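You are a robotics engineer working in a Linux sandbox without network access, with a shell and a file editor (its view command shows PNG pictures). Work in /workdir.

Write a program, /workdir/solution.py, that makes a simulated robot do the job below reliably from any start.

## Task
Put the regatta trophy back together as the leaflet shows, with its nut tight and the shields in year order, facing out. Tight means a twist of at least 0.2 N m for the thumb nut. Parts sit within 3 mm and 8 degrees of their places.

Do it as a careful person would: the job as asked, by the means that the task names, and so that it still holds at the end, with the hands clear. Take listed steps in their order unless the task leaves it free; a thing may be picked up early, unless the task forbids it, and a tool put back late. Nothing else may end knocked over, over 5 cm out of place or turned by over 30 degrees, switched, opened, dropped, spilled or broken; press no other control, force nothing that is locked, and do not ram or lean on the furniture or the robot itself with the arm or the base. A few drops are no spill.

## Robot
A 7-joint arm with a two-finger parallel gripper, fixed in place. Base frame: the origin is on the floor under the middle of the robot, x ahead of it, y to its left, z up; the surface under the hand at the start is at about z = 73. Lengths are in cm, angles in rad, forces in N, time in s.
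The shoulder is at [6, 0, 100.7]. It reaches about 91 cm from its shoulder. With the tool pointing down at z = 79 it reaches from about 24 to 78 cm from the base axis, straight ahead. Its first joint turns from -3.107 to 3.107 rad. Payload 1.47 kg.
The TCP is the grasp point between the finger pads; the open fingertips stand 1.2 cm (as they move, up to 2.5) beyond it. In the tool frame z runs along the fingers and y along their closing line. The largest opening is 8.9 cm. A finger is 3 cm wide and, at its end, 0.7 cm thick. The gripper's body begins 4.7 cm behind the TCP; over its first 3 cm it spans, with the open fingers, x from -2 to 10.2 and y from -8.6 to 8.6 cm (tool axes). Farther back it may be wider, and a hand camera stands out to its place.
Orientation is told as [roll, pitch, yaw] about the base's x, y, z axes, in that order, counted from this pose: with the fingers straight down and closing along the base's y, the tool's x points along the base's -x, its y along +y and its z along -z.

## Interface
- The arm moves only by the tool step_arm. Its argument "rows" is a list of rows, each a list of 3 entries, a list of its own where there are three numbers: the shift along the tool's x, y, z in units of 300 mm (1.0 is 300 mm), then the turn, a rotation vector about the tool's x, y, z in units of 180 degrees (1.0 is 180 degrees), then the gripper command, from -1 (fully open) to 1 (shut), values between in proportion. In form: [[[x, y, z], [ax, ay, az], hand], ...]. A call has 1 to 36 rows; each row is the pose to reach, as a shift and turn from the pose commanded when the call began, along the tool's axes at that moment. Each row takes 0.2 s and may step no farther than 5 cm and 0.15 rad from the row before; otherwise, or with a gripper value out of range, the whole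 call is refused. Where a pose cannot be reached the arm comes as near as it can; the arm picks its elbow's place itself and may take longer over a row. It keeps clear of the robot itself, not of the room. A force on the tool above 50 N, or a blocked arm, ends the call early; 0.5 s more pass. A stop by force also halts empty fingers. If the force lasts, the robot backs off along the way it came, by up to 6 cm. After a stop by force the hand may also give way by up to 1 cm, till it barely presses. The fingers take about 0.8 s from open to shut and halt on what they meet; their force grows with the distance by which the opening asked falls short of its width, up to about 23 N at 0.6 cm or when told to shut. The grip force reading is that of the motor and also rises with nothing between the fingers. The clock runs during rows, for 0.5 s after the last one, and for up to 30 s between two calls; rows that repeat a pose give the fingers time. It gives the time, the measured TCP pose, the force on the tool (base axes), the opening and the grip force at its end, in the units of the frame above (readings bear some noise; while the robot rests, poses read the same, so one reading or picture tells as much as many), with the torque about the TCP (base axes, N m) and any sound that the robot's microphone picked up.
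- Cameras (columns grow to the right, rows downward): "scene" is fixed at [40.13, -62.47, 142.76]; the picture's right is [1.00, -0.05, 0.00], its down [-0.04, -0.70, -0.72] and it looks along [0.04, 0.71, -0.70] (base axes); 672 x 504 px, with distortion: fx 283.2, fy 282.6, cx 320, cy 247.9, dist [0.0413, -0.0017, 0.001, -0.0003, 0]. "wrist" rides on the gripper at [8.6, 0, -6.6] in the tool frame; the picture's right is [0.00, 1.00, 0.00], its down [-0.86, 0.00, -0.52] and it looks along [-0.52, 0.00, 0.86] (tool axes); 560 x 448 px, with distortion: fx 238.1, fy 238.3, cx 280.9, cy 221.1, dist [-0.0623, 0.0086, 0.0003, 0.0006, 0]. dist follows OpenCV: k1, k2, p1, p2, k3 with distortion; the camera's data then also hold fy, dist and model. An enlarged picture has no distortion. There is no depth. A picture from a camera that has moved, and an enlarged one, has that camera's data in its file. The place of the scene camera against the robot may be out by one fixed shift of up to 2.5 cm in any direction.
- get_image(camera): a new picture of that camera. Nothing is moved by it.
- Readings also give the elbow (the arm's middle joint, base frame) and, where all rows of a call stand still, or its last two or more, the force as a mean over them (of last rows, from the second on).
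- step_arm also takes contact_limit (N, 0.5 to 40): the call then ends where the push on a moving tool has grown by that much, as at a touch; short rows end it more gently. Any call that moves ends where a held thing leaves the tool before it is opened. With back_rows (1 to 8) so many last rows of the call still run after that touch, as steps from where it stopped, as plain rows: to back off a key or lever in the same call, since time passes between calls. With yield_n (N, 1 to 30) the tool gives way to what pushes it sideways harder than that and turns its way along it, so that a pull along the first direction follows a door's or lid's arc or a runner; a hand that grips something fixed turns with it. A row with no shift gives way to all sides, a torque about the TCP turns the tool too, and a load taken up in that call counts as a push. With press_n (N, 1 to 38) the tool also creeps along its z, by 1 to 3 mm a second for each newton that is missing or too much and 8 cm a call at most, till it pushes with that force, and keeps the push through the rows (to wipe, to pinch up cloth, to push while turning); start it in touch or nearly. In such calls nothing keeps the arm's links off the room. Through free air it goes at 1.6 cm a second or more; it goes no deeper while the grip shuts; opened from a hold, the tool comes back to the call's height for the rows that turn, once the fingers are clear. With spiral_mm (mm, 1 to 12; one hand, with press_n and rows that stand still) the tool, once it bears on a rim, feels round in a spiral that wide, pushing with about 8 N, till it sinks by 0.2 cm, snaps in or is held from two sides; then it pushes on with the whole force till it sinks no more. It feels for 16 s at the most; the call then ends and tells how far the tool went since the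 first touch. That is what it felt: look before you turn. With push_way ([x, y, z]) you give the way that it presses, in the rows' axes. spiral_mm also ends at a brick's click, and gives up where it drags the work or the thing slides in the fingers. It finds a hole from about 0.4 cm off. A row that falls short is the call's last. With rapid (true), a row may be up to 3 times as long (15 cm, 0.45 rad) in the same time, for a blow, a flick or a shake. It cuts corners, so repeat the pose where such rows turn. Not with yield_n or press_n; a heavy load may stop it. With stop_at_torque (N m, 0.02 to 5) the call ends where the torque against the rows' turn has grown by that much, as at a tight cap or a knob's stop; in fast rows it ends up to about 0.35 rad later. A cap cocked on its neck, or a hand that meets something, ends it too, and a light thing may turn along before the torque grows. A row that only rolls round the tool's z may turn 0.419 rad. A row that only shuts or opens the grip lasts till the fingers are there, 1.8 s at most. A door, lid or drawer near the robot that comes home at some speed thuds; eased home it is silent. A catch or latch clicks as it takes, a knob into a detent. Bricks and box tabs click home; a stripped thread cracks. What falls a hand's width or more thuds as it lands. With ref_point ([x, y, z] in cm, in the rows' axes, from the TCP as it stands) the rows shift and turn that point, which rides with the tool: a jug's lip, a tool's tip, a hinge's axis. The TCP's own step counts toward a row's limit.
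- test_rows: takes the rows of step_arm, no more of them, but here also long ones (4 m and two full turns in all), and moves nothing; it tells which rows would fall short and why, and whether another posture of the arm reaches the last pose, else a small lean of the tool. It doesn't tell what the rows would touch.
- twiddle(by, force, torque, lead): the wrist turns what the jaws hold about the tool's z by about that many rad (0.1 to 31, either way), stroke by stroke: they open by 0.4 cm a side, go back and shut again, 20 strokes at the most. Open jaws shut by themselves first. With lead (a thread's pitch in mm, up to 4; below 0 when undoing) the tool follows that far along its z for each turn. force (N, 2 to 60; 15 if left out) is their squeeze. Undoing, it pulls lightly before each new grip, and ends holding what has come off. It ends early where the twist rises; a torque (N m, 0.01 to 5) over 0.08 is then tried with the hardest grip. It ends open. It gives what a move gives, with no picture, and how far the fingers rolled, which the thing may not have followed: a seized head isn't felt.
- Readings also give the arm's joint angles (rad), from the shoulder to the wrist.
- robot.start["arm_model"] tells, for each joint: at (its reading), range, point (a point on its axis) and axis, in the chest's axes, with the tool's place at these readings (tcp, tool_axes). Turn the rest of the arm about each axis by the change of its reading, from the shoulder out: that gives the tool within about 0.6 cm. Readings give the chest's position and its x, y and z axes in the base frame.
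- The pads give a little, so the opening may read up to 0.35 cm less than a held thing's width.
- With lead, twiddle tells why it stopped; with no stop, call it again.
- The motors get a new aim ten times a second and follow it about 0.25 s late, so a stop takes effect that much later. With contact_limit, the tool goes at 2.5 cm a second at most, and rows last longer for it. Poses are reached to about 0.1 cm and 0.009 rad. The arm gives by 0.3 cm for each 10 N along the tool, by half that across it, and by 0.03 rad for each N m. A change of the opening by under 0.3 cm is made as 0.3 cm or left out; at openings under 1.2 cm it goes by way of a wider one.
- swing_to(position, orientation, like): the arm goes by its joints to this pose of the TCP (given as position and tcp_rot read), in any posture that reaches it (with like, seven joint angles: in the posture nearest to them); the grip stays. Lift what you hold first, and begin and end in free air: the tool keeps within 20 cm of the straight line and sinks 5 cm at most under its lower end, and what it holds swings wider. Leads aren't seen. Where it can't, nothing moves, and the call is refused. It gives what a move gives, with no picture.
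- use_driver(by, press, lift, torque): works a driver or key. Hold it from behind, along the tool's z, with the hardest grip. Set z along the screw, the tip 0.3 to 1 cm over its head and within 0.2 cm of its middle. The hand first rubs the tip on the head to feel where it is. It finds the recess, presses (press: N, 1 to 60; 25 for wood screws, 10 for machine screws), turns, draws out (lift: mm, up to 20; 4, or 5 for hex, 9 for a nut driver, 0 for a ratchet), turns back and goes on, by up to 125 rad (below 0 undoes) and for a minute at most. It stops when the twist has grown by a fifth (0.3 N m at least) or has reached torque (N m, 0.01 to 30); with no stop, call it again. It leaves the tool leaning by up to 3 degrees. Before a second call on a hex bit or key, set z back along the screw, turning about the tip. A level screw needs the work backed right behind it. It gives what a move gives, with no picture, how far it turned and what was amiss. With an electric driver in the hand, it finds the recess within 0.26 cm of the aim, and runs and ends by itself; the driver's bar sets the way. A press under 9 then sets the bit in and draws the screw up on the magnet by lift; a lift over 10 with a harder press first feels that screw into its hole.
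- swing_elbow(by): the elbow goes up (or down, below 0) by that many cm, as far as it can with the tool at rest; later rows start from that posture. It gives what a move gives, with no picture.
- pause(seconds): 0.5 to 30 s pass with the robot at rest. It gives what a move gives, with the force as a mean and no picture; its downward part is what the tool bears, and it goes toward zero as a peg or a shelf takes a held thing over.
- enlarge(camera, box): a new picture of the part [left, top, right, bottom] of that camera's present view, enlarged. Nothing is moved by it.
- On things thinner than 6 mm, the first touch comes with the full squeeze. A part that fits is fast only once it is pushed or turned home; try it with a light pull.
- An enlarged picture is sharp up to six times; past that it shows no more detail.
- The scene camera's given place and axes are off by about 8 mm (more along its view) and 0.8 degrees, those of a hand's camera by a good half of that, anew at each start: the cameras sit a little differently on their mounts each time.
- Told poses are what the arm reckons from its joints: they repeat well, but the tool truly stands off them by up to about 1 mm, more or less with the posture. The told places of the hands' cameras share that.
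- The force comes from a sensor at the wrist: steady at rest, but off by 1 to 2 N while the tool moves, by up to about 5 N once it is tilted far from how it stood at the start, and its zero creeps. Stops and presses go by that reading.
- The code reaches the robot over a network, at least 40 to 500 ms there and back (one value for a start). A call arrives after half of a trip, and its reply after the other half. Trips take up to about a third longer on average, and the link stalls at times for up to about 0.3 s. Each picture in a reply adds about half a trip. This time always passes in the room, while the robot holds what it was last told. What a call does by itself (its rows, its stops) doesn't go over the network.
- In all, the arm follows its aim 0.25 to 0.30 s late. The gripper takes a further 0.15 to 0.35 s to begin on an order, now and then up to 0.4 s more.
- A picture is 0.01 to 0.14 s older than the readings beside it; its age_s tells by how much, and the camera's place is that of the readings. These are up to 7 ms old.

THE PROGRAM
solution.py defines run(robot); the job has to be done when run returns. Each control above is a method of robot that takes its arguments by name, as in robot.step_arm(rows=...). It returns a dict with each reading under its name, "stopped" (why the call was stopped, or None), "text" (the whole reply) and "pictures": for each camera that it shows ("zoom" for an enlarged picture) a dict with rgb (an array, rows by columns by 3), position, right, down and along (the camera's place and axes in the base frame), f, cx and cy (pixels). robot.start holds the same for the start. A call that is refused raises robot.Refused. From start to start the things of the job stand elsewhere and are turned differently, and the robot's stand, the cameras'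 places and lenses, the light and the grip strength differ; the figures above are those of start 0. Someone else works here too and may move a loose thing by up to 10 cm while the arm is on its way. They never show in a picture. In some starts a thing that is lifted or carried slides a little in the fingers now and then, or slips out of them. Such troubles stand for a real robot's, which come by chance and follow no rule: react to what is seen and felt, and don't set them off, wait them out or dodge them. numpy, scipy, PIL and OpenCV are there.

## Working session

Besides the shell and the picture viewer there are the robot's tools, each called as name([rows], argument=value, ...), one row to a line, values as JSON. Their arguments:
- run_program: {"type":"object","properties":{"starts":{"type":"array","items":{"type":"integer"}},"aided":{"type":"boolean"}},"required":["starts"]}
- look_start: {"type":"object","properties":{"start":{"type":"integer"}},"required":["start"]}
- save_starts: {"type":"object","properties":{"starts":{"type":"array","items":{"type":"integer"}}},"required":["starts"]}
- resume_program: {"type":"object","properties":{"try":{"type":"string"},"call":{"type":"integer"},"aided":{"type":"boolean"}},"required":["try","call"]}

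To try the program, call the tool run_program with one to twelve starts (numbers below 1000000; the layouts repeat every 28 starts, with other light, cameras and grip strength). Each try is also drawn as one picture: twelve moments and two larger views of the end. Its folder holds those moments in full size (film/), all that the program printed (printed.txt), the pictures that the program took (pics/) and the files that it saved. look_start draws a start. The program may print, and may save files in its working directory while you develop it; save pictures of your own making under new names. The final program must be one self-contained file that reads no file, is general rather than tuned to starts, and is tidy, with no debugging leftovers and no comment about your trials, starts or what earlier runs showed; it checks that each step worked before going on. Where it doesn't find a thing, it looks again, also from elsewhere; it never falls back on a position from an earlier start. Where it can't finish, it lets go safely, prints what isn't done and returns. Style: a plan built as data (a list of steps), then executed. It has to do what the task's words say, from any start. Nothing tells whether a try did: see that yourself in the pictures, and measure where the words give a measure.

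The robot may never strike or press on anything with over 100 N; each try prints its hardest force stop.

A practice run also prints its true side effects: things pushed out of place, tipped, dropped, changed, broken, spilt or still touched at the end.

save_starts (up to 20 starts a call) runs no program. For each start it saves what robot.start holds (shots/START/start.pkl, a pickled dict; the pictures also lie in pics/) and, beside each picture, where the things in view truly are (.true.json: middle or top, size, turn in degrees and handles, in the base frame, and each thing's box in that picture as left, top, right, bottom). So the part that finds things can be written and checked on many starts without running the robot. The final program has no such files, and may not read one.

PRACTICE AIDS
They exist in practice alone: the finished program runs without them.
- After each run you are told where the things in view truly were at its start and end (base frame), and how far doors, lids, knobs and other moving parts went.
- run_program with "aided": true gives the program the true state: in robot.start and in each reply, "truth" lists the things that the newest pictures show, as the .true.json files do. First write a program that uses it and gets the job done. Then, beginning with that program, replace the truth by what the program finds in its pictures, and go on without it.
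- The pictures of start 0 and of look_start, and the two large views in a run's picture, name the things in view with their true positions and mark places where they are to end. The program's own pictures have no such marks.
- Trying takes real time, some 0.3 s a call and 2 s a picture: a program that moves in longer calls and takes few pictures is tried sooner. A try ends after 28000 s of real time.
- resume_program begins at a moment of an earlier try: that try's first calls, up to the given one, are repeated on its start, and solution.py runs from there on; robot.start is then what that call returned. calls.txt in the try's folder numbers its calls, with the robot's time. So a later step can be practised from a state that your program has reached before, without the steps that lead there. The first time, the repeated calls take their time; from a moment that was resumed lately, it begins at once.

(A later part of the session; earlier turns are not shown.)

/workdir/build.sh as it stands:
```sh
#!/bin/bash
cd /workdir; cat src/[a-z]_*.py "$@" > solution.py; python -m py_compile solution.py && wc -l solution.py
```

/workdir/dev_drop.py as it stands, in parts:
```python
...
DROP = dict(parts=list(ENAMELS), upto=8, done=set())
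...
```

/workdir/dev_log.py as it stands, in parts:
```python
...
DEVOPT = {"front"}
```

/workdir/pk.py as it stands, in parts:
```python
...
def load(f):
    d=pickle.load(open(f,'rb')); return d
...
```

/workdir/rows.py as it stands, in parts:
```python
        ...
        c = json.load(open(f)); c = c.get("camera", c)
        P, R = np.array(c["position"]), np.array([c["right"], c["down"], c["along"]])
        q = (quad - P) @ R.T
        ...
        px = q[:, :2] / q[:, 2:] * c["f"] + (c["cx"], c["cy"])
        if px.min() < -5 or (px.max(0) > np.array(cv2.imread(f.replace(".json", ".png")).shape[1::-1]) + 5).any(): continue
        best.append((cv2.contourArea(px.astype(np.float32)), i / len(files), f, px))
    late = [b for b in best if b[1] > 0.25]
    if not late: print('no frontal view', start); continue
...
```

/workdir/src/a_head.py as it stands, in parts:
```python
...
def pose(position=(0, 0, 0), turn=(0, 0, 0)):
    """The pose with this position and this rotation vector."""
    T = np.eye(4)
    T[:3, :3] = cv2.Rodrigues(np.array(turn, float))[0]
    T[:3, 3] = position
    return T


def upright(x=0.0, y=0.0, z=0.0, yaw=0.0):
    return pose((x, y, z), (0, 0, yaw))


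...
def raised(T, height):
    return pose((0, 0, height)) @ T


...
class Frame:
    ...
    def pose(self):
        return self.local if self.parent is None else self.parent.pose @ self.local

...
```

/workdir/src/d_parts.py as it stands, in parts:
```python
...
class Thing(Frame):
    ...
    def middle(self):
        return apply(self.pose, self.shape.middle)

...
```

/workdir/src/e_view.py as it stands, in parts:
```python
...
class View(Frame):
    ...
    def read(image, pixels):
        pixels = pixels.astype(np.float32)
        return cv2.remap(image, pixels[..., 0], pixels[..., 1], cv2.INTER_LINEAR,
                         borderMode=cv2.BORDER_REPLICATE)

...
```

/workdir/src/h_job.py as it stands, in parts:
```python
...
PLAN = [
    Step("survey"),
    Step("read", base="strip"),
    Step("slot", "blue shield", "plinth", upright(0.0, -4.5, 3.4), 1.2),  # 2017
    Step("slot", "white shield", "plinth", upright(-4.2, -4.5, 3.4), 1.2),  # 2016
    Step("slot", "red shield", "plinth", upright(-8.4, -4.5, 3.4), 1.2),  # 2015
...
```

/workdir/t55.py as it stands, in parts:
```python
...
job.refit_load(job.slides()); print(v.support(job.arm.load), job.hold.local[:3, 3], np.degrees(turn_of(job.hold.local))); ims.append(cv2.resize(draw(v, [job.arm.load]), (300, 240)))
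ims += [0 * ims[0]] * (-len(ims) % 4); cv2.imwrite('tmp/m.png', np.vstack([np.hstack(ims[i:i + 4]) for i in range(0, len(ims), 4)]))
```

View /workdir/tmp/rows.png

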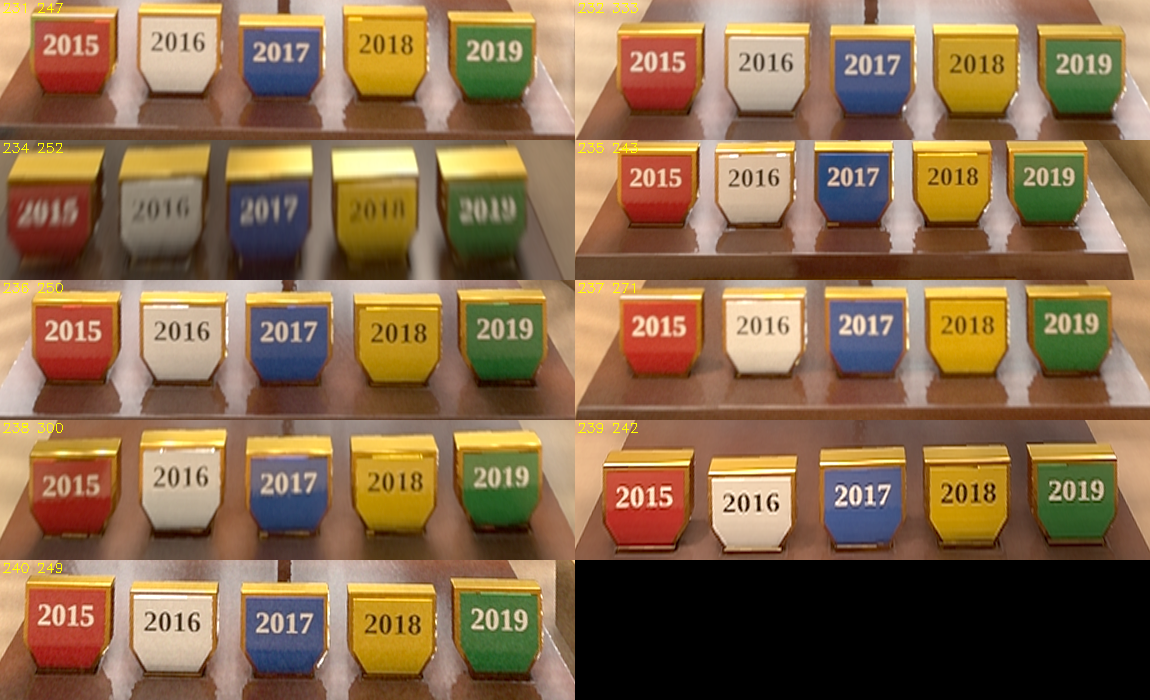

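View /workdir/runs/035_start233/film.png

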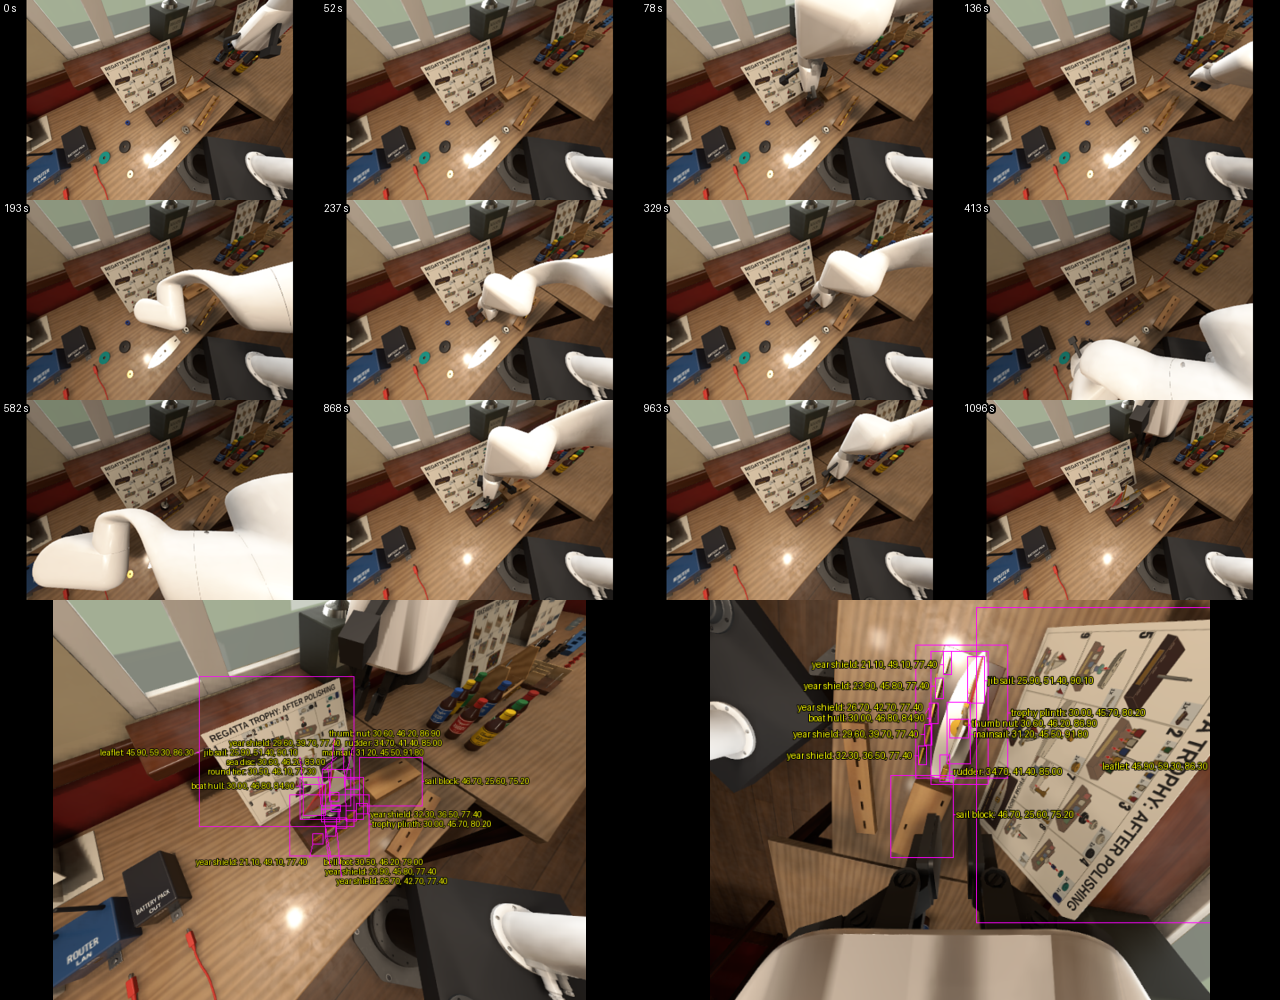

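```bash
cd /workdir && sed 's/px.min() < -5/px.min() < -90/; s/+ 5).any()/+ 90).any()/; s/b\[1\] > 0.25/b[1] > 0.42/' rows.py > tmp/rows2.py && python tmp/rows2.py 035 233:30.0,45.7,-48 && echo ok; grep -c . runs/035_start233/calls.txt; for s in 231 232 233 234 235 236 237 238 239 240; do echo "$s: $(grep -i twiddle runs/035_start$s/calls.txt | tail -1 | cut -c1-220)"; done
```

```text
ok
555
231: 383 855.6 s twiddle
232: 465 875.9 s twiddle
233: 442 902.7 s twiddle
234: 387 837.3 s twiddle
235: 378 841.3 s twiddle
236: 405 934.7 s twiddle
237: 442 938.0 s twiddle
238: 434 973.6 s twiddle
239: 379 886.0 s twiddle
240: 381 924.6 s twiddle
```

View /workdir/tmp/rows.png

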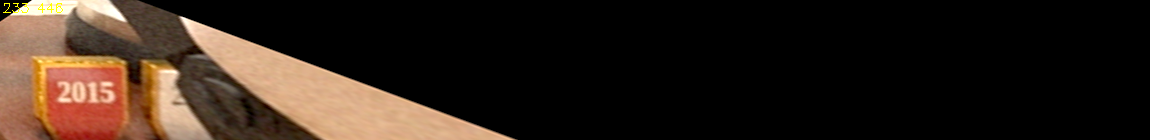

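```bash
cd /workdir && python - <<'E'
import json, glob, numpy as np, cv2
x,y,a=30.0,45.7,np.radians(-48)
ex, ey = np.array([np.cos(a), np.sin(a), 0]), np.array([-np.sin(a), np.cos(a), 0])
mid=np.array([x,y,78.0])-4.5*ey
out=[]
for f in sorted(glob.glob('runs/035_start233/pics/*_zoom.json')):
    c=json.load(open(f)); c=c.get('camera',c); P=np.array(c['position']); R=np.array([c['right'],c['down'],c['along']])
    q=(np.array([mid+s*8.4*ex for s in (-1,0,1)])-P)@R.T
    if (q[:,2]<5).any(): continue
    px=q[:,:2]/q[:,2:]*c['f']+(c['cx'],c['cy']); h,w=cv2.imread(f.replace('.json','.png')).shape[:2]
    n=int(f[-13:-10])
    if n>230 and px.min()>0 and (px.max(0)<(w,h)).all(): out.append((round(float((P-mid)@-ey/np.linalg.norm(P-mid)),2),n))
print(out)
best=sorted(out,reverse=True)[:2]
cv2.imwrite('tmp/m.png',np.hstack([cv2.imread(f'runs/035_start233/pics/{n:03d}_zoom.png') for _,n in best])); print(best)
E
```

```text
[(0.66, 276), (-0.22, 297), (-0.21, 301), (-0.17, 332), (-0.42, 392), (-0.44, 396), (-0.38, 423), (-0.39, 427), (-0.22, 451), (-0.23, 454), (-0.23, 455), (-0.23, 461), (-0.5, 479), (-0.53, 483), (-0.15, 540), (-0.14, 570), (-0.16, 583), (-0.05, 587), (-0.17, 603)]
[(0.66, 276), (-0.05, 587)]
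```

View /workdir/tmp/m.png

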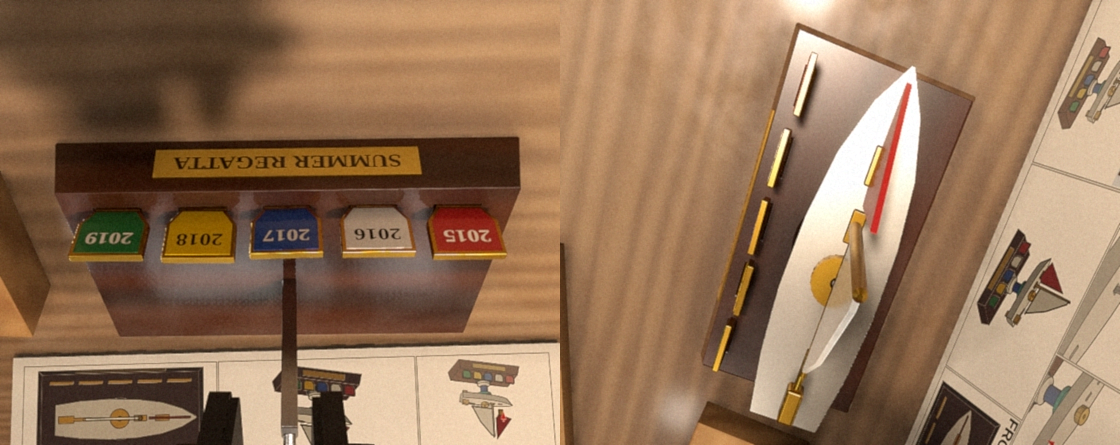

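```bash
cd /workdir && cp solution.py old/solution_run035.py && cat dev_drop.py; echo ------; cat dev_dropset.py; echo ------; cat dev_sail.py; echo -----; cat sum.sh sum2.sh
```

```text
# ---- stress: parts are dropped on the way
import zlib
DROP = dict(parts=list(ENAMELS), upto=8, done=set())
plain_deliver, plain_carry = Job.deliver, Job.carry_out
def dropping_deliver(job, skip):
    arm, part = job.arm, job.arm.load
    if part.name not in DROP["parts"] or part.name in DROP["done"]: return plain_deliver(job, skip)
    DROP["done"].add(part.name); step = MOUNTS[part.name]
    rng = DROP.setdefault("rng", np.random.default_rng(zlib.crc32(str(job.things["plinth"].pose[:2, 3].round()).encode()) + DROP.get("seed", 0)))
    goal = (job.things[step.base].pose @ step.seat)[:3, 3]
    for k in range(80):
        p = part.middle + (goal - part.middle) * rng.uniform(0.2, 0.9) + rng.normal(0, 2.0, 3)
        gap = min(job.things[n].shape.distance(apply(inverse(job.things[n].pose), [(*p[:2], TABLE + 0.5)]), 9) for n in ("plinth", "strip", "block", "hull"))
        if k < DROP.get("near", 40) and not -1 < gap < 2.0 + 0.2 * part.shape.radius: continue
        T = upright(*p[:2], 0, rng.uniform(-1.5, 1.5)) @ pose(-part.middle * (1, 1, 0)) @ arm.hand.pose
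        if job.eye.go(raised(T, TABLE + rng.uniform(7, 10) - part.corners[:, 2].min())): break
    else: return plain_deliver(job, skip)
    job.hints[part] += mishaps(Spot(job.things[step.base], step.seat, step.stroke))
    arm.load = None; part.put(part.pose); arm.set_jaws(opening(arm.load_width))
    print("  ## dropped", part.name, part.middle.round(1))
    raise Missing(part, "has slipped out of the fingers")
def going_on(job, step):
    if PLAN.index(step) >= DROP["upto"] or step.action == "proofread" and DROP.get("failed"): return
    try: plain_carry(job, step)
    except Defeat as defeat:
        print("  ## GAVE UP", defeat); job.let_go(); job.lost.clear(); DROP["failed"] = True
        if step.part: job.things[step.part].put(upright(0, -80, TABLE))
Job.deliver, Job.carry_out = dropping_deliver, going_on
------


# ---- dataset: parts dropped near other things
import zlib
def dropset(robot):
    job = Job(robot); arm, scout, eye = job.arm, job.scout, job.eye
    for step in PLAN[:2]: job.carry_out(step)
    rng = np.random.default_rng(zlib.crc32(str(job.things["plinth"].pose[:2, 3].round()).encode()))
    order = list(ENAMELS) + ["rudder", "thumb nut", "column", "bell foot", "sea disc", "round tier", "jib", "mainsail"]
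    used = []
    for name in order:
        part = job.things[name]
        try:
            for _ in range(3):
                try:
                    while job.lost: scout.seek(job.lost[-1], job.hints.get(job.lost[-1], ())); job.lost.pop()
                    job.fetch(MOUNTS[name]); break
                except Trouble as t:
                    print("   ", t); arm.retreat()
                    if isinstance(t, Missing): job.lost.append(t.thing)
            if not arm.load: continue
            for k in range(60):
                sup = job.things[rng.choice(["plinth", "plinth", "block", "strip", "hull"])]
                rim = sup.shape.points[sup.shape.points[:, 2] < 0.05]; p = apply(sup.pose, rim[rng.integers(len(rim))])
                p = p + unit((p - sup.middle) * (1, 1, 0)) * rng.uniform(-0.5, 1.5 + 0.3 * part.shape.radius)
                if k < 45 and any(np.linalg.norm(p - q) < 8 for q in used): continue
                T = upright(*p[:2], 0, rng.uniform(0, 6.3)) @ pose(-part.middle * (1, 1, 0)) @ arm.hand.pose
                T = raised(T, TABLE + rng.uniform(7, 10) - part.corners[:, 2].min())
                if eye.go(T): break
            used.append(p)
            arm.load = None; part.put(part.pose); point = part.middle
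            arm.set_jaws(opening(arm.load_width)); arm.call("pause", seconds=1.5); arm.rise(4)
            scout.enter(part, False)
            area = upright(*point[:2], TABLE)
            views = eye.look_round(area[:3, 3], 40, apply(area, circle(19, 0)), 1.0, count=4)
            cands = [x for v in views for x in v.truth or [] if "centre" in x and (name.split()[-1] in x["name"] or name in x["name"])
                     and all(np.linalg.norm(np.subtract(x["centre"], o.middle)) > 0.8 for o in scout.shields if o is not part and o in arm.things)
                     and all(np.linalg.norm(np.subtract(x["centre"], q)) > 0.5 for q in DEV.setdefault("gone", []))]
            true = min(cands, key=lambda x: np.linalg.norm(x["centre"] - point), default=None)
            log("drop", views, [part], f"near {sup.name} {point.round(1)} true {true and (true['centre'], true['yaw'], true['tilt'])}")
            if true:
                c = np.array(true["centre"]); DEV["gone"].append(c); pickle.dump(true, open(f"{DEV['n']:03d}.true", "wb"))
                views = eye.look_round(c, 23 + part.shape.radius, c + box(*[part.shape.radius * 0.8] * 3), 4.0, count=4)
                log("near", views, [part])
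        except (Trouble, Defeat) as t:
            print("   gave up", name, t); job.lost.clear()
            if arm.load: arm.load = None; arm.set_jaws(8)
            with suppress(Trouble): arm.retreat()
clean_run = dropset; DEVOPT = set()
------


# ---- stress: no shields; the sails are dropped on their way to the hull
DROP.update(parts=["mainsail", "jib"], upto=99, near=0)
PLAN[:] = [s for s in PLAN if "shield" not in (s.part or "") and s.action not in ("read", "proofread", "review")]
DEVOPT.clear()
-----
#!/bin/bash
# sum.sh RUN: one block per start
for d in runs/$1_start*; do echo "== ${d#runs/}"; grep -h "faked\|sounded\|trying\|REFUSED\|Stop\|Not done\|together\|Traceback\|spiral\|drag" $d/printed.txt | sed 's/step_arm c [0-9]* .*spiral stopped.*sank.*/S+/; s/step_arm c [0-9]* .*spiral.*/S-/; s/overlap left.*//; s/faked slide//; s/; trying again//; s/sounded.*/snd/' | cut -c1-90 | tr '\n' '|' | sed 's/  */ /g'; echo; done
#!/bin/bash
# sum2.sh RUN START: the story of the drops
grep -h "##\|trying\|single_out\|REFUSED\|Stop\|together\|Traceback\|Error\|  spot\|  grip w" runs/$1_start$2/printed.txt | grep -v "single_out \(strip\|hull\|round\|bell\|column\|thumb\|sea\).*cpu [0-9]\{1,2\}$" | sed 's/; trying again//; s/ cpu [0-9]*//; s/ shield//; s/single_out [a-z]*/SO/; s/  grip w \([0-9.]*\) lean \([-0-9]*\).*/g\1 \2/; s/ REFUSED.*/REF/; s/.*not between the fingers/NB/; s/  spot \([A-Za-z]*\).*lean \([-0-9]*\).*/>\1 \2/; s/.*slipped out of the fingers/slip/; s/.*drawn into the open/DRAG/; s/ merit//; s/True/T/; s/False.*\] /F /; s/: stopped.*//; s/the [a-z]* is not/not/; s/too many.*//' | cut -c1-70 | tr '\n' '|' | sed 's/  */ /g; s/## dropped/\n## /g; s/\[ /[/g' | cut -c1-${3:-420}; echo
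```

```bash
cd /workdir && python - <<'E'
s=open('dev_drop.py').read()
s=s.replace("T = upright(*p[:2], 0, rng.uniform(-1.5, 1.5)) @ pose(-part.middle * (1, 1, 0)) @ arm.hand.pose",
"T = upright(*p[:2], 0, rng.uniform(-1.5, 1.5)) @ pose(turn=arm.hand.pose[:3, 1] * DROP.get('tip', 0) * rng.uniform(0.5, 1)) @ pose(-part.middle) @ arm.hand.pose\n        T = raised(T, part.middle[2])")
open('dev_drop.py','w').write(s)
open('dev_ring.py','w').write('''

# ---- stress: no shields; the rings are dropped, tilted, on their way to the rod
DROP.update(parts=["round tier", "bell foot", "column", "sea disc", "thumb nut"], upto=7, near=0, tip=0.9)
PLAN[:] = [s for s in PLAN if "shield" not in (s.part or "") and s.action not in ("read", "proofread", "review")]
DEVOPT.clear()
''')
E
./build.sh dev_log.py dev_drop.py dev_ring.py
```

```text
2060 solution.py
```

run_program(starts=[23,2,9,14,18], aided=true)

```text
start 23: the program ran to its end; ended at 1128 s after 539 calls; force stops 0; side effects: none; picture: runs/036_start23/film.png
truly, at the start (base frame, cm): trophy plinth middle [52.6, 12.4, 80.2], turned 3.0 degrees; round tier middle [49.0, 25.0, 73.9], turned -9.0 degrees; bell foot middle [57.7, 44.2, 73.8], turned -147.0 degrees; column middle [32.0, 44.0, 74.3], turned -15.0 degrees; sea disc middle [46.0, 36.4, 73.6], turned -103.0 degrees; boat hull middle [34.2, 19.9, 74.3], turned -83.0 degrees; mainsail middle [53.3, -14.9, 83.0], turned -102.0 degrees; jib sail middle [51.0, -25.8, 81.3], turned -102.0 degrees; rudder middle [46.5, -18.0, 76.2], turned -102.0 degrees; year shield middle [35.1, -20.2, 76.0], turned -90.0 degrees; year shield middle [35.1, -3.4, 76.0], turned -90.0 degrees; year shield middle [35.1, -25.8, 76.0], turned -90.0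 degrees; year shield middle [35.1, -14.6, 76.0], turned -90.0 degrees; year shield middle [35.1, -9.0, 76.0], turned -90.0 degrees; thumb nut middle [56.6, 28.1, 73.7], turned 156.0 degrees; sail block middle [49.5, -18.4, 75.2], turned -102.0 degrees
truly, at the end (base frame, cm): trophy plinth middle [52.6, 12.4, 80.2], turned 3.0 degrees; round tier middle [52.5, 13.1, 77.3], turned 71.0 degrees; bell foot middle [52.6, 13.2, 79.0], turned 71.0 degrees; column middle [52.5, 13.2, 81.1], turned 90.0 degrees; sea disc middle [52.6, 13.1, 83.0], turned -120.0 degrees; boat hull middle [51.8, 13.0, 84.9], turned 3.0 degrees; mainsail middle [53.3, -14.9, 83.0], turned -102.0 degrees; jib sail middle [51.0, -25.8, 81.3], turned -102.0 degrees; rudder middle [46.5, -18.0, 76.2], turned -102.0 degrees; year shield middle [35.1, -20.2, 76.0], turned -90.0 degrees; year shield middle [35.1, -3.4, 76.0], turned -90.0 degrees; year shield middle [35.1, -25.8, 76.0], turned -90.0 degrees; year shield middle [35.1, -14.6, 76.0], turned -90.0 degrees; year shield middle [35.1, -9.0, 76.0], turned -90.0 degrees; thumb nut middle [52.6, 13.1, 86.9], turned -41.0 degrees; leaflet middle [75.6, 7.0, 86.3], turned -90.0 degrees

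start 2: the program ran to its end; ended at 1050 s after 447 calls; force stops 0; side effects: none; picture: runs/036_start2/film.png
truly, at the start (base frame, cm): trophy plinth middle [30.6, 49.8, 80.2], turned -52.0 degrees; round tier middle [19.7, 41.7, 73.9], turned -130.0 degrees; bell foot middle [18.2, 70.8, 73.8], turned -133.0 degrees; column middle [12.8, 74.7, 74.3], turned 106.0 degrees; sea disc middle [5.9, 65.6, 73.6], turned -174.0 degrees; boat hull middle [4.7, 51.1, 74.3], turned -59.0 degrees; mainsail middle [46.6, 32.6, 83.0], turned -55.0 degrees; jib sail middle [52.9, 23.5, 81.3], turned -55.0 degrees; rudder middle [44.2, 25.6, 76.2], turned -55.0 degrees; year shield middle [40.2, 18.2, 76.0], turned -45.0 degrees; year shield middle [28.3, 30.2, 76.0], turned -45.0 degrees; year shield middle [44.1, 14.3, 76.0], turned -45.0 degrees; year shield middle [36.2, 22.2, 76.0], turned -45.0 degrees; year shield middle [32.3, 26.2, 76.0], turned -45.0 degrees; thumb nut middle [13.0, 56.6, 73.7], turned -99.0 degrees; red lead middle [-13.2, 75.9, 73.3]
truly, at the end (base frame, cm): trophy plinth middle [30.6, 49.8, 80.2], turned -52.0 degrees; round tier middle [31.2, 50.2, 77.3], turned -52.0 degrees; bell foot middle [31.2, 50.2, 79.0], turned -140.0 degrees; sea disc middle [31.2, 50.2, 83.0], turned -130.0 degrees; boat hull middle [30.7, 50.8, 84.9], turned -52.0 degrees; mainsail middle [46.6, 32.6, 83.0], turned -55.0 degrees; jib sail middle [52.9, 23.5, 81.3], turned -55.0 degrees; rudder middle [44.2, 25.6, 76.2], turned -55.0 degrees; year shield middle [40.2, 18.2, 76.0], turned -45.0 degrees; year shield middle [28.3, 30.2, 76.0], turned -45.0 degrees; year shield middle [44.1, 14.3, 76.0], turned -45.0 degrees; year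 shield middle [36.2, 22.2, 76.0], turned -45.0 degrees; year shield middle [32.3, 26.2, 76.0], turned -45.0 degrees; thumb nut middle [31.2, 50.2, 86.9], turned 148.0 degrees; leaflet middle [49.6, 60.6, 86.3], turned -47.0 degrees; sail block middle [46.5, 27.5, 75.2], turned -55.0 degrees

start 9: the program ran to its end; ended at 2690 s after 735 calls; force stops 2, the hardest at 85 N; side effects: none; picture: runs/036_start9/film.png
truly, at the start (base frame, cm): trophy plinth middle [30.0, 45.7, 80.2], turned -48.0 degrees; round tier middle [5.9, 65.6, 73.9], turned 57.0 degrees; bell foot middle [18.3, 32.8, 73.8], turned -82.0 degrees; column middle [17.9, 67.2, 74.3], turned 105.0 degrees; sea disc middle [0.3, 74.1, 73.6], turned 143.0 degrees; boat hull middle [5.8, 45.1, 74.3], turned -45.0 degrees; mainsail middle [46.5, 30.7, 83.0], turned -53.0 degrees; jib sail middle [53.3, 21.9, 81.3], turned -53.0 degrees; rudder middle [44.4, 23.6, 76.2], turned -53.0 degrees; year shield middle [36.0, 15.3, 76.0], turned -36.0 degrees; year shield middle [22.3, 25.1, 76.0], turned -36.0 degrees; year shield middle [40.6, 12.1, 76.0], turned -36.0 degrees; year shield middle [31.4, 18.6, 76.0], turned -36.0 degrees; year shield middle [26.9, 21.8, 76.0], turned -36.0 degrees; thumb nut middle [-4.3, 59.9, 73.7], turned -24.0 degrees
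truly, at the end (base frame, cm): trophy plinth middle [30.3, 45.7, 80.2], turned -47.0 degrees; round tier middle [30.7, 46.2, 77.3], turned 87.0 degrees; bell foot middle [30.8, 46.2, 79.0], turned 170.0 degrees; sea disc middle [30.8, 46.2, 83.0], turned 35.0 degrees; boat hull middle [30.3, 46.9, 84.9], turned -48.0 degrees; mainsail middle [46.5, 30.7, 83.0], turned -53.0 degrees; jib sail middle [53.3, 21.9, 81.3], turned -53.0 degrees; rudder middle [44.4, 23.6, 76.2], turned -53.0 degrees; year shield middle [36.0, 15.3, 76.0], turned -36.0 degrees; year shield middle [22.3, 25.1, 76.0], turned -36.0 degrees; year shield middle [40.6, 12.1, 76.0], turned -36.0 degrees; year shield middle [31.4, 18.6, 76.0], turned -36.0 degrees; year shield middle [26.9, 21.8, 76.0], turned -36.0 degrees; thumb nut middle [30.8, 46.2, 86.9], turned -29.0 degrees; leaflet middle [45.9, 59.3, 86.3], turned -47.0 degrees

start 14: the program ran to its end; ended at 2155 s after 988 calls; force stops 0; side effects: none; picture: runs/036_start14/film.png
truly, at the start (base frame, cm): trophy plinth middle [38.7, 37.4, 80.2], turned -45.0 degrees; round tier middle [14.0, 34.2, 73.9], turned -10.0 degrees; bell foot middle [22.0, 73.3, 73.8], turned -94.0 degrees; column middle [6.6, 68.5, 74.3], turned -29.0 degrees; sea disc middle [21.9, 58.2, 73.6], turned 7.0 degrees; boat hull middle [4.4, 47.1, 74.3], turned 129.0 degrees; mainsail middle [57.7, 27.0, 83.0], turned -33.0 degrees; jib sail middle [67.0, 20.9, 81.3], turned -33.0 degrees; rudder middle [58.1, 19.5, 76.2], turned -33.0 degrees; year shield middle [33.9, 16.9, 76.0], turned -41.0 degrees; year shield middle [21.2, 27.9, 76.0], turned -41.0 degrees; year shield middle [38.2, 13.3, 76.0], turned -41.0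 degrees; year shield middle [29.7, 20.6, 76.0], turned -41.0 degrees; year shield middle [25.4, 24.2, 76.0], turned -41.0 degrees; thumb nut middle [25.4, 49.3, 73.7], turned -42.0 degrees; leaflet middle [52.0, 54.8, 86.3], turned -45.0 degrees
truly, at the end (base frame, cm): trophy plinth middle [33.9, 33.9, 80.2], turned -43.0 degrees; round tier middle [34.3, 34.4, 77.3], turned 69.0 degrees; bell foot middle [34.3, 34.4, 79.0], turned 113.0 degrees; sea disc middle [34.4, 34.5, 83.0], turned 104.0 degrees; boat hull middle [33.8, 34.9, 84.9], turned -44.0 degrees; year shield middle [33.9, 16.9, 76.0], turned -41.0 degrees; year shield middle [21.2, 27.9, 76.0], turned -41.0 degrees; year shield middle [38.2, 13.3, 76.0], turned -41.0 degrees; year shield middle [29.7, 20.6, 76.0], turned -41.0 degrees; year shield middle [25.4, 24.2, 76.0], turned -41.0 degrees; thumb nut middle [34.4, 34.4, 86.9], turned -164.0 degrees; shield strip middle [29.7, 20.6, 74.0], turned -41.0 degrees; leaflet middle [52.0, 54.9, 86.3], turned -45.0 degrees; sail block middle [59.6, 22.2, 75.2], turned -33.0 degrees

start 18: the program ran to its end; ended at 1241 s after 732 calls; force stops 0; side effects: none; picture: runs/036_start18/film.png
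truly, at the start (base frame, cm): trophy plinth middle [53.3, 46.6, 80.2], turned 122.0 degrees; round tier middle [30.8, 63.9, 73.9], turned -138.0 degrees; bell foot middle [42.7, 65.8, 73.8], turned -42.0 degrees; column middle [42.6, 40.2, 74.3], turned -170.0 degrees; sea disc middle [23.6, 71.4, 73.6], turned 113.0 degrees; boat hull middle [25.0, 57.5, 74.3], turned -42.0 degrees; mainsail middle [64.6, 27.0, 83.0], turned -40.0 degrees; jib sail middle [73.1, 19.9, 81.3], turned -40.0 degrees; rudder middle [64.1, 19.6, 76.2], turned -40.0 degrees; year shield middle [56.4, 15.9, 76.0], turned -35.0 degrees; year shield middle [42.6, 25.5, 76.0], turned -35.0 degrees; year shield middle [61.0, 12.8, 76.0], turned -35.0 degrees; year shield middle [51.8, 19.1, 76.0], turned -35.0 degrees; year shield middle [47.2, 22.3, 76.0], turned -35.0 degrees; thumb nut middle [38.7, 33.7, 73.7], turned -174.0 degrees; shield strip middle [51.8, 19.1, 74.0], turned -35.0 degrees
truly, at the end (base frame, cm): trophy plinth middle [53.3, 46.6, 80.2], turned 122.0 degrees; round tier middle [52.7, 46.2, 77.3], turned 175.0 degrees; bell foot middle [52.8, 46.3, 79.0], turned 122.0 degrees; sea disc middle [52.8, 46.2, 83.0], turned 133.0 degrees; boat hull middle [53.2, 45.5, 84.9], turned 121.0 degrees; mainsail middle [64.6, 27.0, 83.0], turned -40.0 degrees; jib sail middle [73.1, 19.9, 81.3], turned -40.0 degrees; rudder middle [64.1, 19.6, 76.2], turned -40.0 degrees; year shield middle [56.4, 15.9, 76.0], turned -35.0 degrees; year shield middle [42.6, 25.5, 76.0], turned -35.0 degrees; year shield middle [51.8, 19.1, 76.0], turned -35.0 degrees; year shield middle [47.2, 22.3, 76.0], turned -35.0 degrees; thumb nut middle [48.8, 40.1, 74.2], turned -35.0 degrees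; leaflet middle [66.2, 61.9, 86.3], turned -45.0 degrees; shield strip middle [51.8, 19.1, 74.0], turned -35.0 degrees; sail block middle [65.8, 22.1, 75.2], turned -40.0 degrees
```

```bash
cd /workdir && for s in 23 2 9 14 18; do echo "== $s"; ./sum2.sh 036 $s 700; done
```

```text
== 23
g5.8 35| 
##  round tier [46.8 20.5 81.3]|slip|g5.8 45|>None -45|g5.8 0|>None 0|g5.8 -45|>plinth 46| REF|g4.6 35| 
##  bell foot [56.2 27. 83.8]|slip| SO foot T [59.2 27. 74. ] [-0. -0. -1.] 0.88|g4.6 -35|>None 55|g1.6 0|>None 1|g4.6 -35|>plinth 55|g2.6 15| 
##  column [45.8 23.3 82.6]|slip| SO T [56.7 31.1 74.4] [-1. -0. 0.] 0.86|g2.6 55|>plinth -36|g5.0 0| 
##  sea disc [46.6 27.8 80.9]|slip| SO disc T [49.3 33.2 73.7] [-0. 0. 1.] 0.88|g5.0 0|>plinth 0|g5.5 0|>plinth 0|g2.7 0|the thumb nut is not where it was| SO nut T [52.8 27.8 73.8] [0. -0. 1.] 0.71|g2.7 0|>plinth 0|

== 2
g5.8 35| REF| REF| REF| 
##  round tier [21.6 44.2 83.2]|slip| REF|g5.8 -35| REF|>None 55|g5.8 -42|>plinth 45|g4.6 35| 
##  bell foot [29.1 56.9 81.2]|slip|g4.6 35|>plinth 35|g2.6 15| 
##  column [20.8 63.6 82.5]|slip| SO T [31.7 63.1 74.4] [-0. -0. 1.] 0.88|g2.6 15|>plinth 15|g5.0 0| 
##  sea disc [11.6 54.8 82.9]|slip| SO disc T [5.7 59.3 73.7] [-0. -0. 1.] 0.86|g5.0 0|>plinth 0|g5.5 0|>plinth 1|g2.7 0|>plinth 1|

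== 9
g5.8 35| 
##  round tier [20. 53.2 83.4]|slip|g5.8 -35|>None 55| REF|g5.8 -44|>plinth 45|g4.6 35| 
##  bell foot [26.1 39.6 82.5]|slip|g4.6 -35|>None 55|g4.6 55| REF|>plinth -35|g2.6 15| 
##  column [24.5 55.3 82.4]|slip| SO T [18.7 62. 74.4] [-1. -0. 0.] 0.87|g2.6 -45|>plinth 45|g5.0 15| 
##  sea disc [12.6 60.7 81.8]|slip| SO disc T [10.7 63.5 73.5] [-0. -0. 1.] 0.82|g5.0 0|>plinth 0|g5.0 0|>plinth 0|g5.5 0|>plinth 0|g2.7 0| 
##  thumb nut [7. 53.7 82. ]|slip| SO nut T [5.9 59.6 73.9] [0. 0. -1.] 0.88|g2.7 55| REF| REF|>None -36| REF|slip| SO nut T [-0.7 47.5 74.4] [-1. 0. 0.] 0.72|g2.7 -35|>None 56| REF| REF|g2.7 0| REF|>plinth 0|the nut is out of reach|the nut is out of reach|the nut is out of reach|the nut is out of reach| ## GAVE UP |

== 14
the pictures of the plinth do not agree|g5.8 35| REF| 
##  round tier [22.5 34.4 82.8]|slip| SO tier T [25. 29.8 75.3] [0.51 -0.01 -0.86] 0.83|the round tier offers no grip| SO tier F 0.45| SO tier F 0.5| SO tier T [25. 29.8 75.3] [0.51 -0. -0.86] 0.85|the round tier offers no grip| SO tier F 0.44| SO tier F 0.49| SO tier T [25. 29.8 75.3] [0.51 -0.01 -0.86] 0.83|g5.8 -4|>None 54|the round tier is not where it was| SO tier T [10.6 55.4 75.9] [-1. -0. -0.] 0.78|g5.8 -45|>plinth 45|g4.6 45| 
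##  bell foot [29.3 47. 83.6]|slip| SO foot F 0.29| SO foot F 0.36| SO foot T [33.6 58.4 75.2] [0.66 -0.03 0.75] 0.87|g4.6 4|>plinth 45|g2.6 15| 
##  column [23.9 48.9 82.1]|slip| SO T [18.4 51.4 74.5] [-0. -0. 1.] 0.87|g2.6 15|>plinth 15|g5.0 0| 
##  sea disc [27. 46.2 81.4]|slip| SO disc F 0.37| SO disc F 0.36| SO disc T [27. 46.4 75.8] [0.65 0.04 0.76] 0.9|DRAG| SO disc F 0.06| SO disc F 0.39| SO disc T [26.5 46.7 74.4] [0.29 0.32 0.9 ] 0.9|g5.0 1|>plinth 25|g5.5 0|>plinth 0|g2.7 0|>plinth 0|

== 18
g5.8 35| 
##  round tier [38.9 57.6 82.5]|slip|g5.8 35|>plinth 35|g4.6 35| 
##  bell foot [48.3 57.3 81.6]|slip|g4.6 55|>None -35|g4.6 -35|>plinth 55|g2.6 15| 
##  column [45.8 43.6 83.1]|slip|g2.6 -45|>plinth 45|g5.0 15| 
##  sea disc [31. 66.1 82.4]|slip| SO disc T [32.8 65.6 73.7] [-0. 0. 1.] 0.9|g5.0 0|the sea disc is not where it was| SO disc T [34.3 71.5 73.8] [-0. -0. 1.] 0.91|g5.0 15|>plinth 15|g5.5 0|>plinth 0|g2.7 0| 
##  thumb nut [42.3 38.6 82. ]|slip| SO nut F -0.03| SO nut F 0.0| SO nut F 0.2| SO nut F 0.34| SO nut F 0.12| SO nut F 0.0| ## GAVE UP the thumb nut is nowhere to be seen|
```

```bash
cd /workdir && grep -n -i "force on the tool\|blocked" runs/036_start9/printed.txt | grep -v "changed by as much" | cut -c1-220
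```

```text
207:    twiddle c 653 [30.79, 45.97, 89.34] [2.3, 1.1, -0.3] w 2.52  the force on the tool passed its limit at 50 N (the readings are from  
214:    twiddle c 668 [30.74, 46.06, 89.1] [-0.5, 1.7, -1.3] w 3.85  the force on the tool passed its limit at 85 N (the readings are from  
```

```bash
cd /workdir && sed -n 165,235p runs/036_start9/printed.txt | cut -c1-260; sed -n '648,672p' runs/036_start9/calls.txt
```

```text
  single_out thumb nut True [ 5.9 59.6 73.9] [ 0.  0. -1.] merit 0.88 cpu 157
thumb nut c 525 t 1030.2 cpu 157
  grip w 2.7 lean 55 cost 1.01 rise 4.5 [ 1.9  0.9  0.   1.4 -0.9  1.4  2.3]
   REFUSED swing_to it found no way there; nothing moved
   REFUSED swing_to it found no way there; nothing moved
  090_conf_thumb c 544 [0.9] 
    step_arm c 546 [4.14, 59.52, 75.65] [-1.8, 1.0, 2.7] w 3.59  stopped in row 26: the force on the tool changed by as much as was ask 
  091_conf_thumb c 548 [0.92] 
   MOVED thumb nut [6.9, 53.8, 81.9] [6.0, 59.5, 73.7] -79.0 106.0 180 call 549
  092_held_thumb c 551 [0.93] [ 0.05  0.05 -0.06] [-0.4  0.4  0. ] w2.52 true-off [ 0.1  0.  -0.2]
  spot None [-0.4 49.4 74.4] 0.0 short 0.0 lean -36 cost 0.74 rise 4.5 [ 2.   0.5  0.   1.9 -0.6  1.1 -0.8]
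   REFUSED swing_to it found no way there; nothing moved
    step_arm c 557 [1.38, 55.76, 82.84] [-1.0, 1.1, 1.5] w 0.0  stopped in row 5: the held thing left the tool; the commanded pose is  
the thumb nut has slipped out of the fingers; trying again
   MOVED thumb nut [-0.3, 48.2, 74.4] [-0.3, 47.6, 74.2] 20.0 -69.0 90 call 558
  093_rank_thumb c 567 [0.72] [((0.72), -1.3, 47.2, 74.4, (0.0), None), ((0.52), -0.6, 47.5, 73.0, (1.0), None), ((0.5), -0.6, 47.5, 74.4, (-1.0), None)] true-off [ 0.4  0.1 -0.1] [(74.2, 90)]
  094_rank_thumb c 586 [0.63] [((0.67), -1.3, 47.3, 74.4, (0.0), None), ((0.46), -0.6, 47.6, 73.0, (1.0), None), ((0.42), -0.6, 47.5, 74.4, (-1.0), None)] true-off [ 0.4  0.1 -0.1] [(74.2, 90)]
  single_out thumb nut True [-0.7 47.5 74.4] [-1.  0.  0.] merit 0.72 cpu 176
thumb nut c 586 t 1149.8 cpu 176
  grip w 2.7 lean -35 cost 0.72 rise 4.5 [1.4 0.5 0.  1.9 0.6 1.1 0.7]
  095_conf_thumb c 594 [0.86]  true-off [ 0.4  0.1 -0.2]
  096_conf_thumb c 597 [0.87]  true-off [ 0.3  0.1 -0.2]
  097_held_thumb c 600 [0.86] [ 0.04  0.01 -0.01] [-0.  -0.5  0.2] w2.47 true-off [ 0.3  0.1 -0.2]
  spot None [ 0.3 49.4 73. ] 1.0 short 0.0 lean 56 cost 1.02 rise 4.5 [ 2.1  0.5  0.   2.1 -1.1  1.1  2.5]
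   REFUSED swing_to it found no way there; nothing moved
   REFUSED swing_to it found no way there; nothing moved
  098_held_thumb c 616 [0.87] [-0.08  0.01  0.05] [-0.1  0.5 -0.1] w2.47 true-off [0.1 0.  0.2]
    step_arm c 617 [-1.3, 48.68, 75.69] [-1.8, 1.3, 1.6] w 2.47  stopped in row 21: the force on the tool changed by as much as was ask 
  099_conf_thumb c 620 [0.87]  true-off [0.1 0.  0. ]
thumb nut c 620 t 1204.4 cpu 180
  grip w 2.7 lean 0 cost 0.01 rise 4.5 [ 1.7  0.3  0.   2.1 -0.   0.7 -0.7]
   REFUSED swing_to it found no way there; nothing moved
  100_conf_thumb c 633 [0.78]  true-off [ 0.2 -0.1  0.1]
  101_conf_thumb c 636 [0.83]  true-off [ 0.2 -0.1  0.1]
  102_held_thumb c 639 [0.83] [-0.11  0.03  0.11] [ 0.3 -0.4 -0.1] w2.68 true-off [0.1 0.  0.2]
  spot plinth [ 0.   0.7 13.2] 1.0 short 0.0 lean 0 cost 0.02 rise 4.5 [ 1.1  0.2  0.   1.9 -0.   1.1 -0. ]
  103_conf_plinth c 643 [0.71]  true-off [ 0.1 -0.1 -0.1]
  104_held_thumb c 646 [0.83] [-0.1   0.03  0.1 ] [ 0.2 -0.2 -0.1] w2.68 true-off [0.1 0.  0.2]
  105_conf_plinth c 647 [0.83]  true-off [ 0.1 -0.  -0.1]
    twiddle c 650 [30.65, 46.2, 89.11] [-0.8, 0.7, -0.5] w 4.03   
    twiddle c 651 [30.63, 46.23, 89.15] [-0.9, 0.7, -0.4] w 4.03   
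    twiddle c 652 [30.59, 46.06, 89.35] [-1.0, 1.0, -0.4] w 3.85   
    twiddle c 653 [30.79, 45.97, 89.34] [2.3, 1.1, -0.3] w 2.52  the force on the tool passed its limit at 50 N (the readings are from  
  106_conf_thumb c 656 [0.85, 0.9] [ 0.03 -0.11 -0.25] [-0.3  0.  -0.2] true-off [0.1 0.  0.2]
thumb nut c 656 t 1452.1 cpu 186
  107_conf_thumb c 662 [0.84, 0.83] [-0.07  0.05 -0.01] [ 0.6 -0.3 -0.3] true-off [ 0.1 -0.   0.2]
  108_conf_thumb c 665 [0.87, 0.72] [-0.09  0.03 -0.02] [ 0.  -0.3 -0.1] true-off [ 0.1 -0.   0.2]
    twiddle c 666 [30.94, 46.06, 89.01] [-0.9, 1.2, -0.4] w 3.85   
    twiddle c 667 [30.84, 46.17, 89.13] [-0.5, 1.3, -0.6] w 3.85   
    twiddle c 668 [30.74, 46.06, 89.1] [-0.5, 1.7, -1.3] w 3.85  the force on the tool passed its limit at 85 N (the readings are from  
  109_conf_thumb c 671 [0.85, 0.9] [ 0.05 -0.1  -0.26] [ 0.  -0.3  0.1] true-off [ 0.1 -0.   0.2]
thumb nut c 671 t 1618.0 cpu 189
  110_conf_thumb c 677 [0.86, 0.81] [-0.04  0.02 -0.03] [ 0.1  0.6 -0.1] true-off [ 0.1 -0.1  0.2]
  111_conf_thumb c 680 [0.87, 0.69] [-0.06  0.05 -0.04] [0.3 0.  0.3] true-off [ 0.1 -0.1  0.2]
    twiddle c 681 [30.83, 46.1, 88.82] [-0.9, 1.0, -1.2] w 4.11   
    twiddle c 682 [30.9, 46.19, 88.78] [-0.8, 1.0, -1.3] w 4.08   
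    twiddle c 683 [30.92, 46.23, 88.8] [-0.9, 1.1, -1.4] w 4.03   
    twiddle c 684 [30.88, 46.21, 88.87] [-1.0, 1.3, -1.3] w 3.85   
    twiddle c 685 [30.77, 46.21, 88.96] [-1.7, 1.4, -1.4] w 3.85   
    twiddle c 686 [30.91, 46.24, 89.17] [-1.3, 1.2, -1.7] w 3.85   
  112_conf_thumb c 689 [0.84, 0.87] [ 0.08 -0.02 -0.26] [-0.4  0.2  0.2] true-off [ 0.1 -0.1  0.2]
thumb nut c 689 t 2015.5 cpu 193
  113_conf_thumb c 695 [0.83, 0.68] [0.03 0.06 0.01] [ 0.7 -0.1 -0.4] true-off [ 0.1 -0.1  0.2]
  114_conf_thumb c 698 [0.87, 0.62] [0.01 0.06 0.  ] [ 0.2  0.  -0.2] true-off [ 0.1 -0.1  0.2]
    twiddle c 699 [30.84, 46.23, 88.82] [-1.4, 1.4, -1.5] w 3.85   
    twiddle c 700 [30.81, 46.11, 89.04] [-1.3, 1.8, -1.6] w 3.85   
    twiddle c 701 [30.86, 46.09, 89.29] [-1.2, 1.8, -1.6] w 3.85   
    twiddle c 702 [30.86, 46.21, 89.79] [-1.7, 1.6, -0.8] w 1.48  the grip shut on nothing 
  115_conf_thumb c 705 [0.84, 0.64] [ 0.08  0.03 -0.21] [ 0.6  0.1 -0.1] true-off [ 0.1 -0.   0.2]
thumb nut c 705 t 2268.8 cpu 196
  116_conf_thumb c 710 [0.85, 0.82] [ 0.13  0.04 -0.04] [ 0.5 -0.1 -0.2] true-off [0.1 0.  0.2]
648 1452.4 s enlarge
649 1454.9 s step_arm
650 1458.0 s swing_to
651 1460.8 s swing_to
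652 1462.1 s step_arm
653 1462.4 s get_image
654 1462.7 s enlarge
655 1465.2 s step_arm
656 1467.9 s step_arm
657 1468.2 s enlarge
658 1534.6 s twiddle
659 1597.8 s twiddle
660 1614.2 s twiddle
661 1616.0 s step_arm
662 1618.0 s step_arm
663 1618.3 s enlarge
664 1621.3 s step_arm
665 1624.0 s swing_to
666 1626.6 s swing_to
667 1627.9 s step_arm
668 1628.2 s get_image
669 1628.6 s enlarge
670 1631.0 s step_arm
671 1633.8 s step_arm
672 1634.1 s enlarge
```

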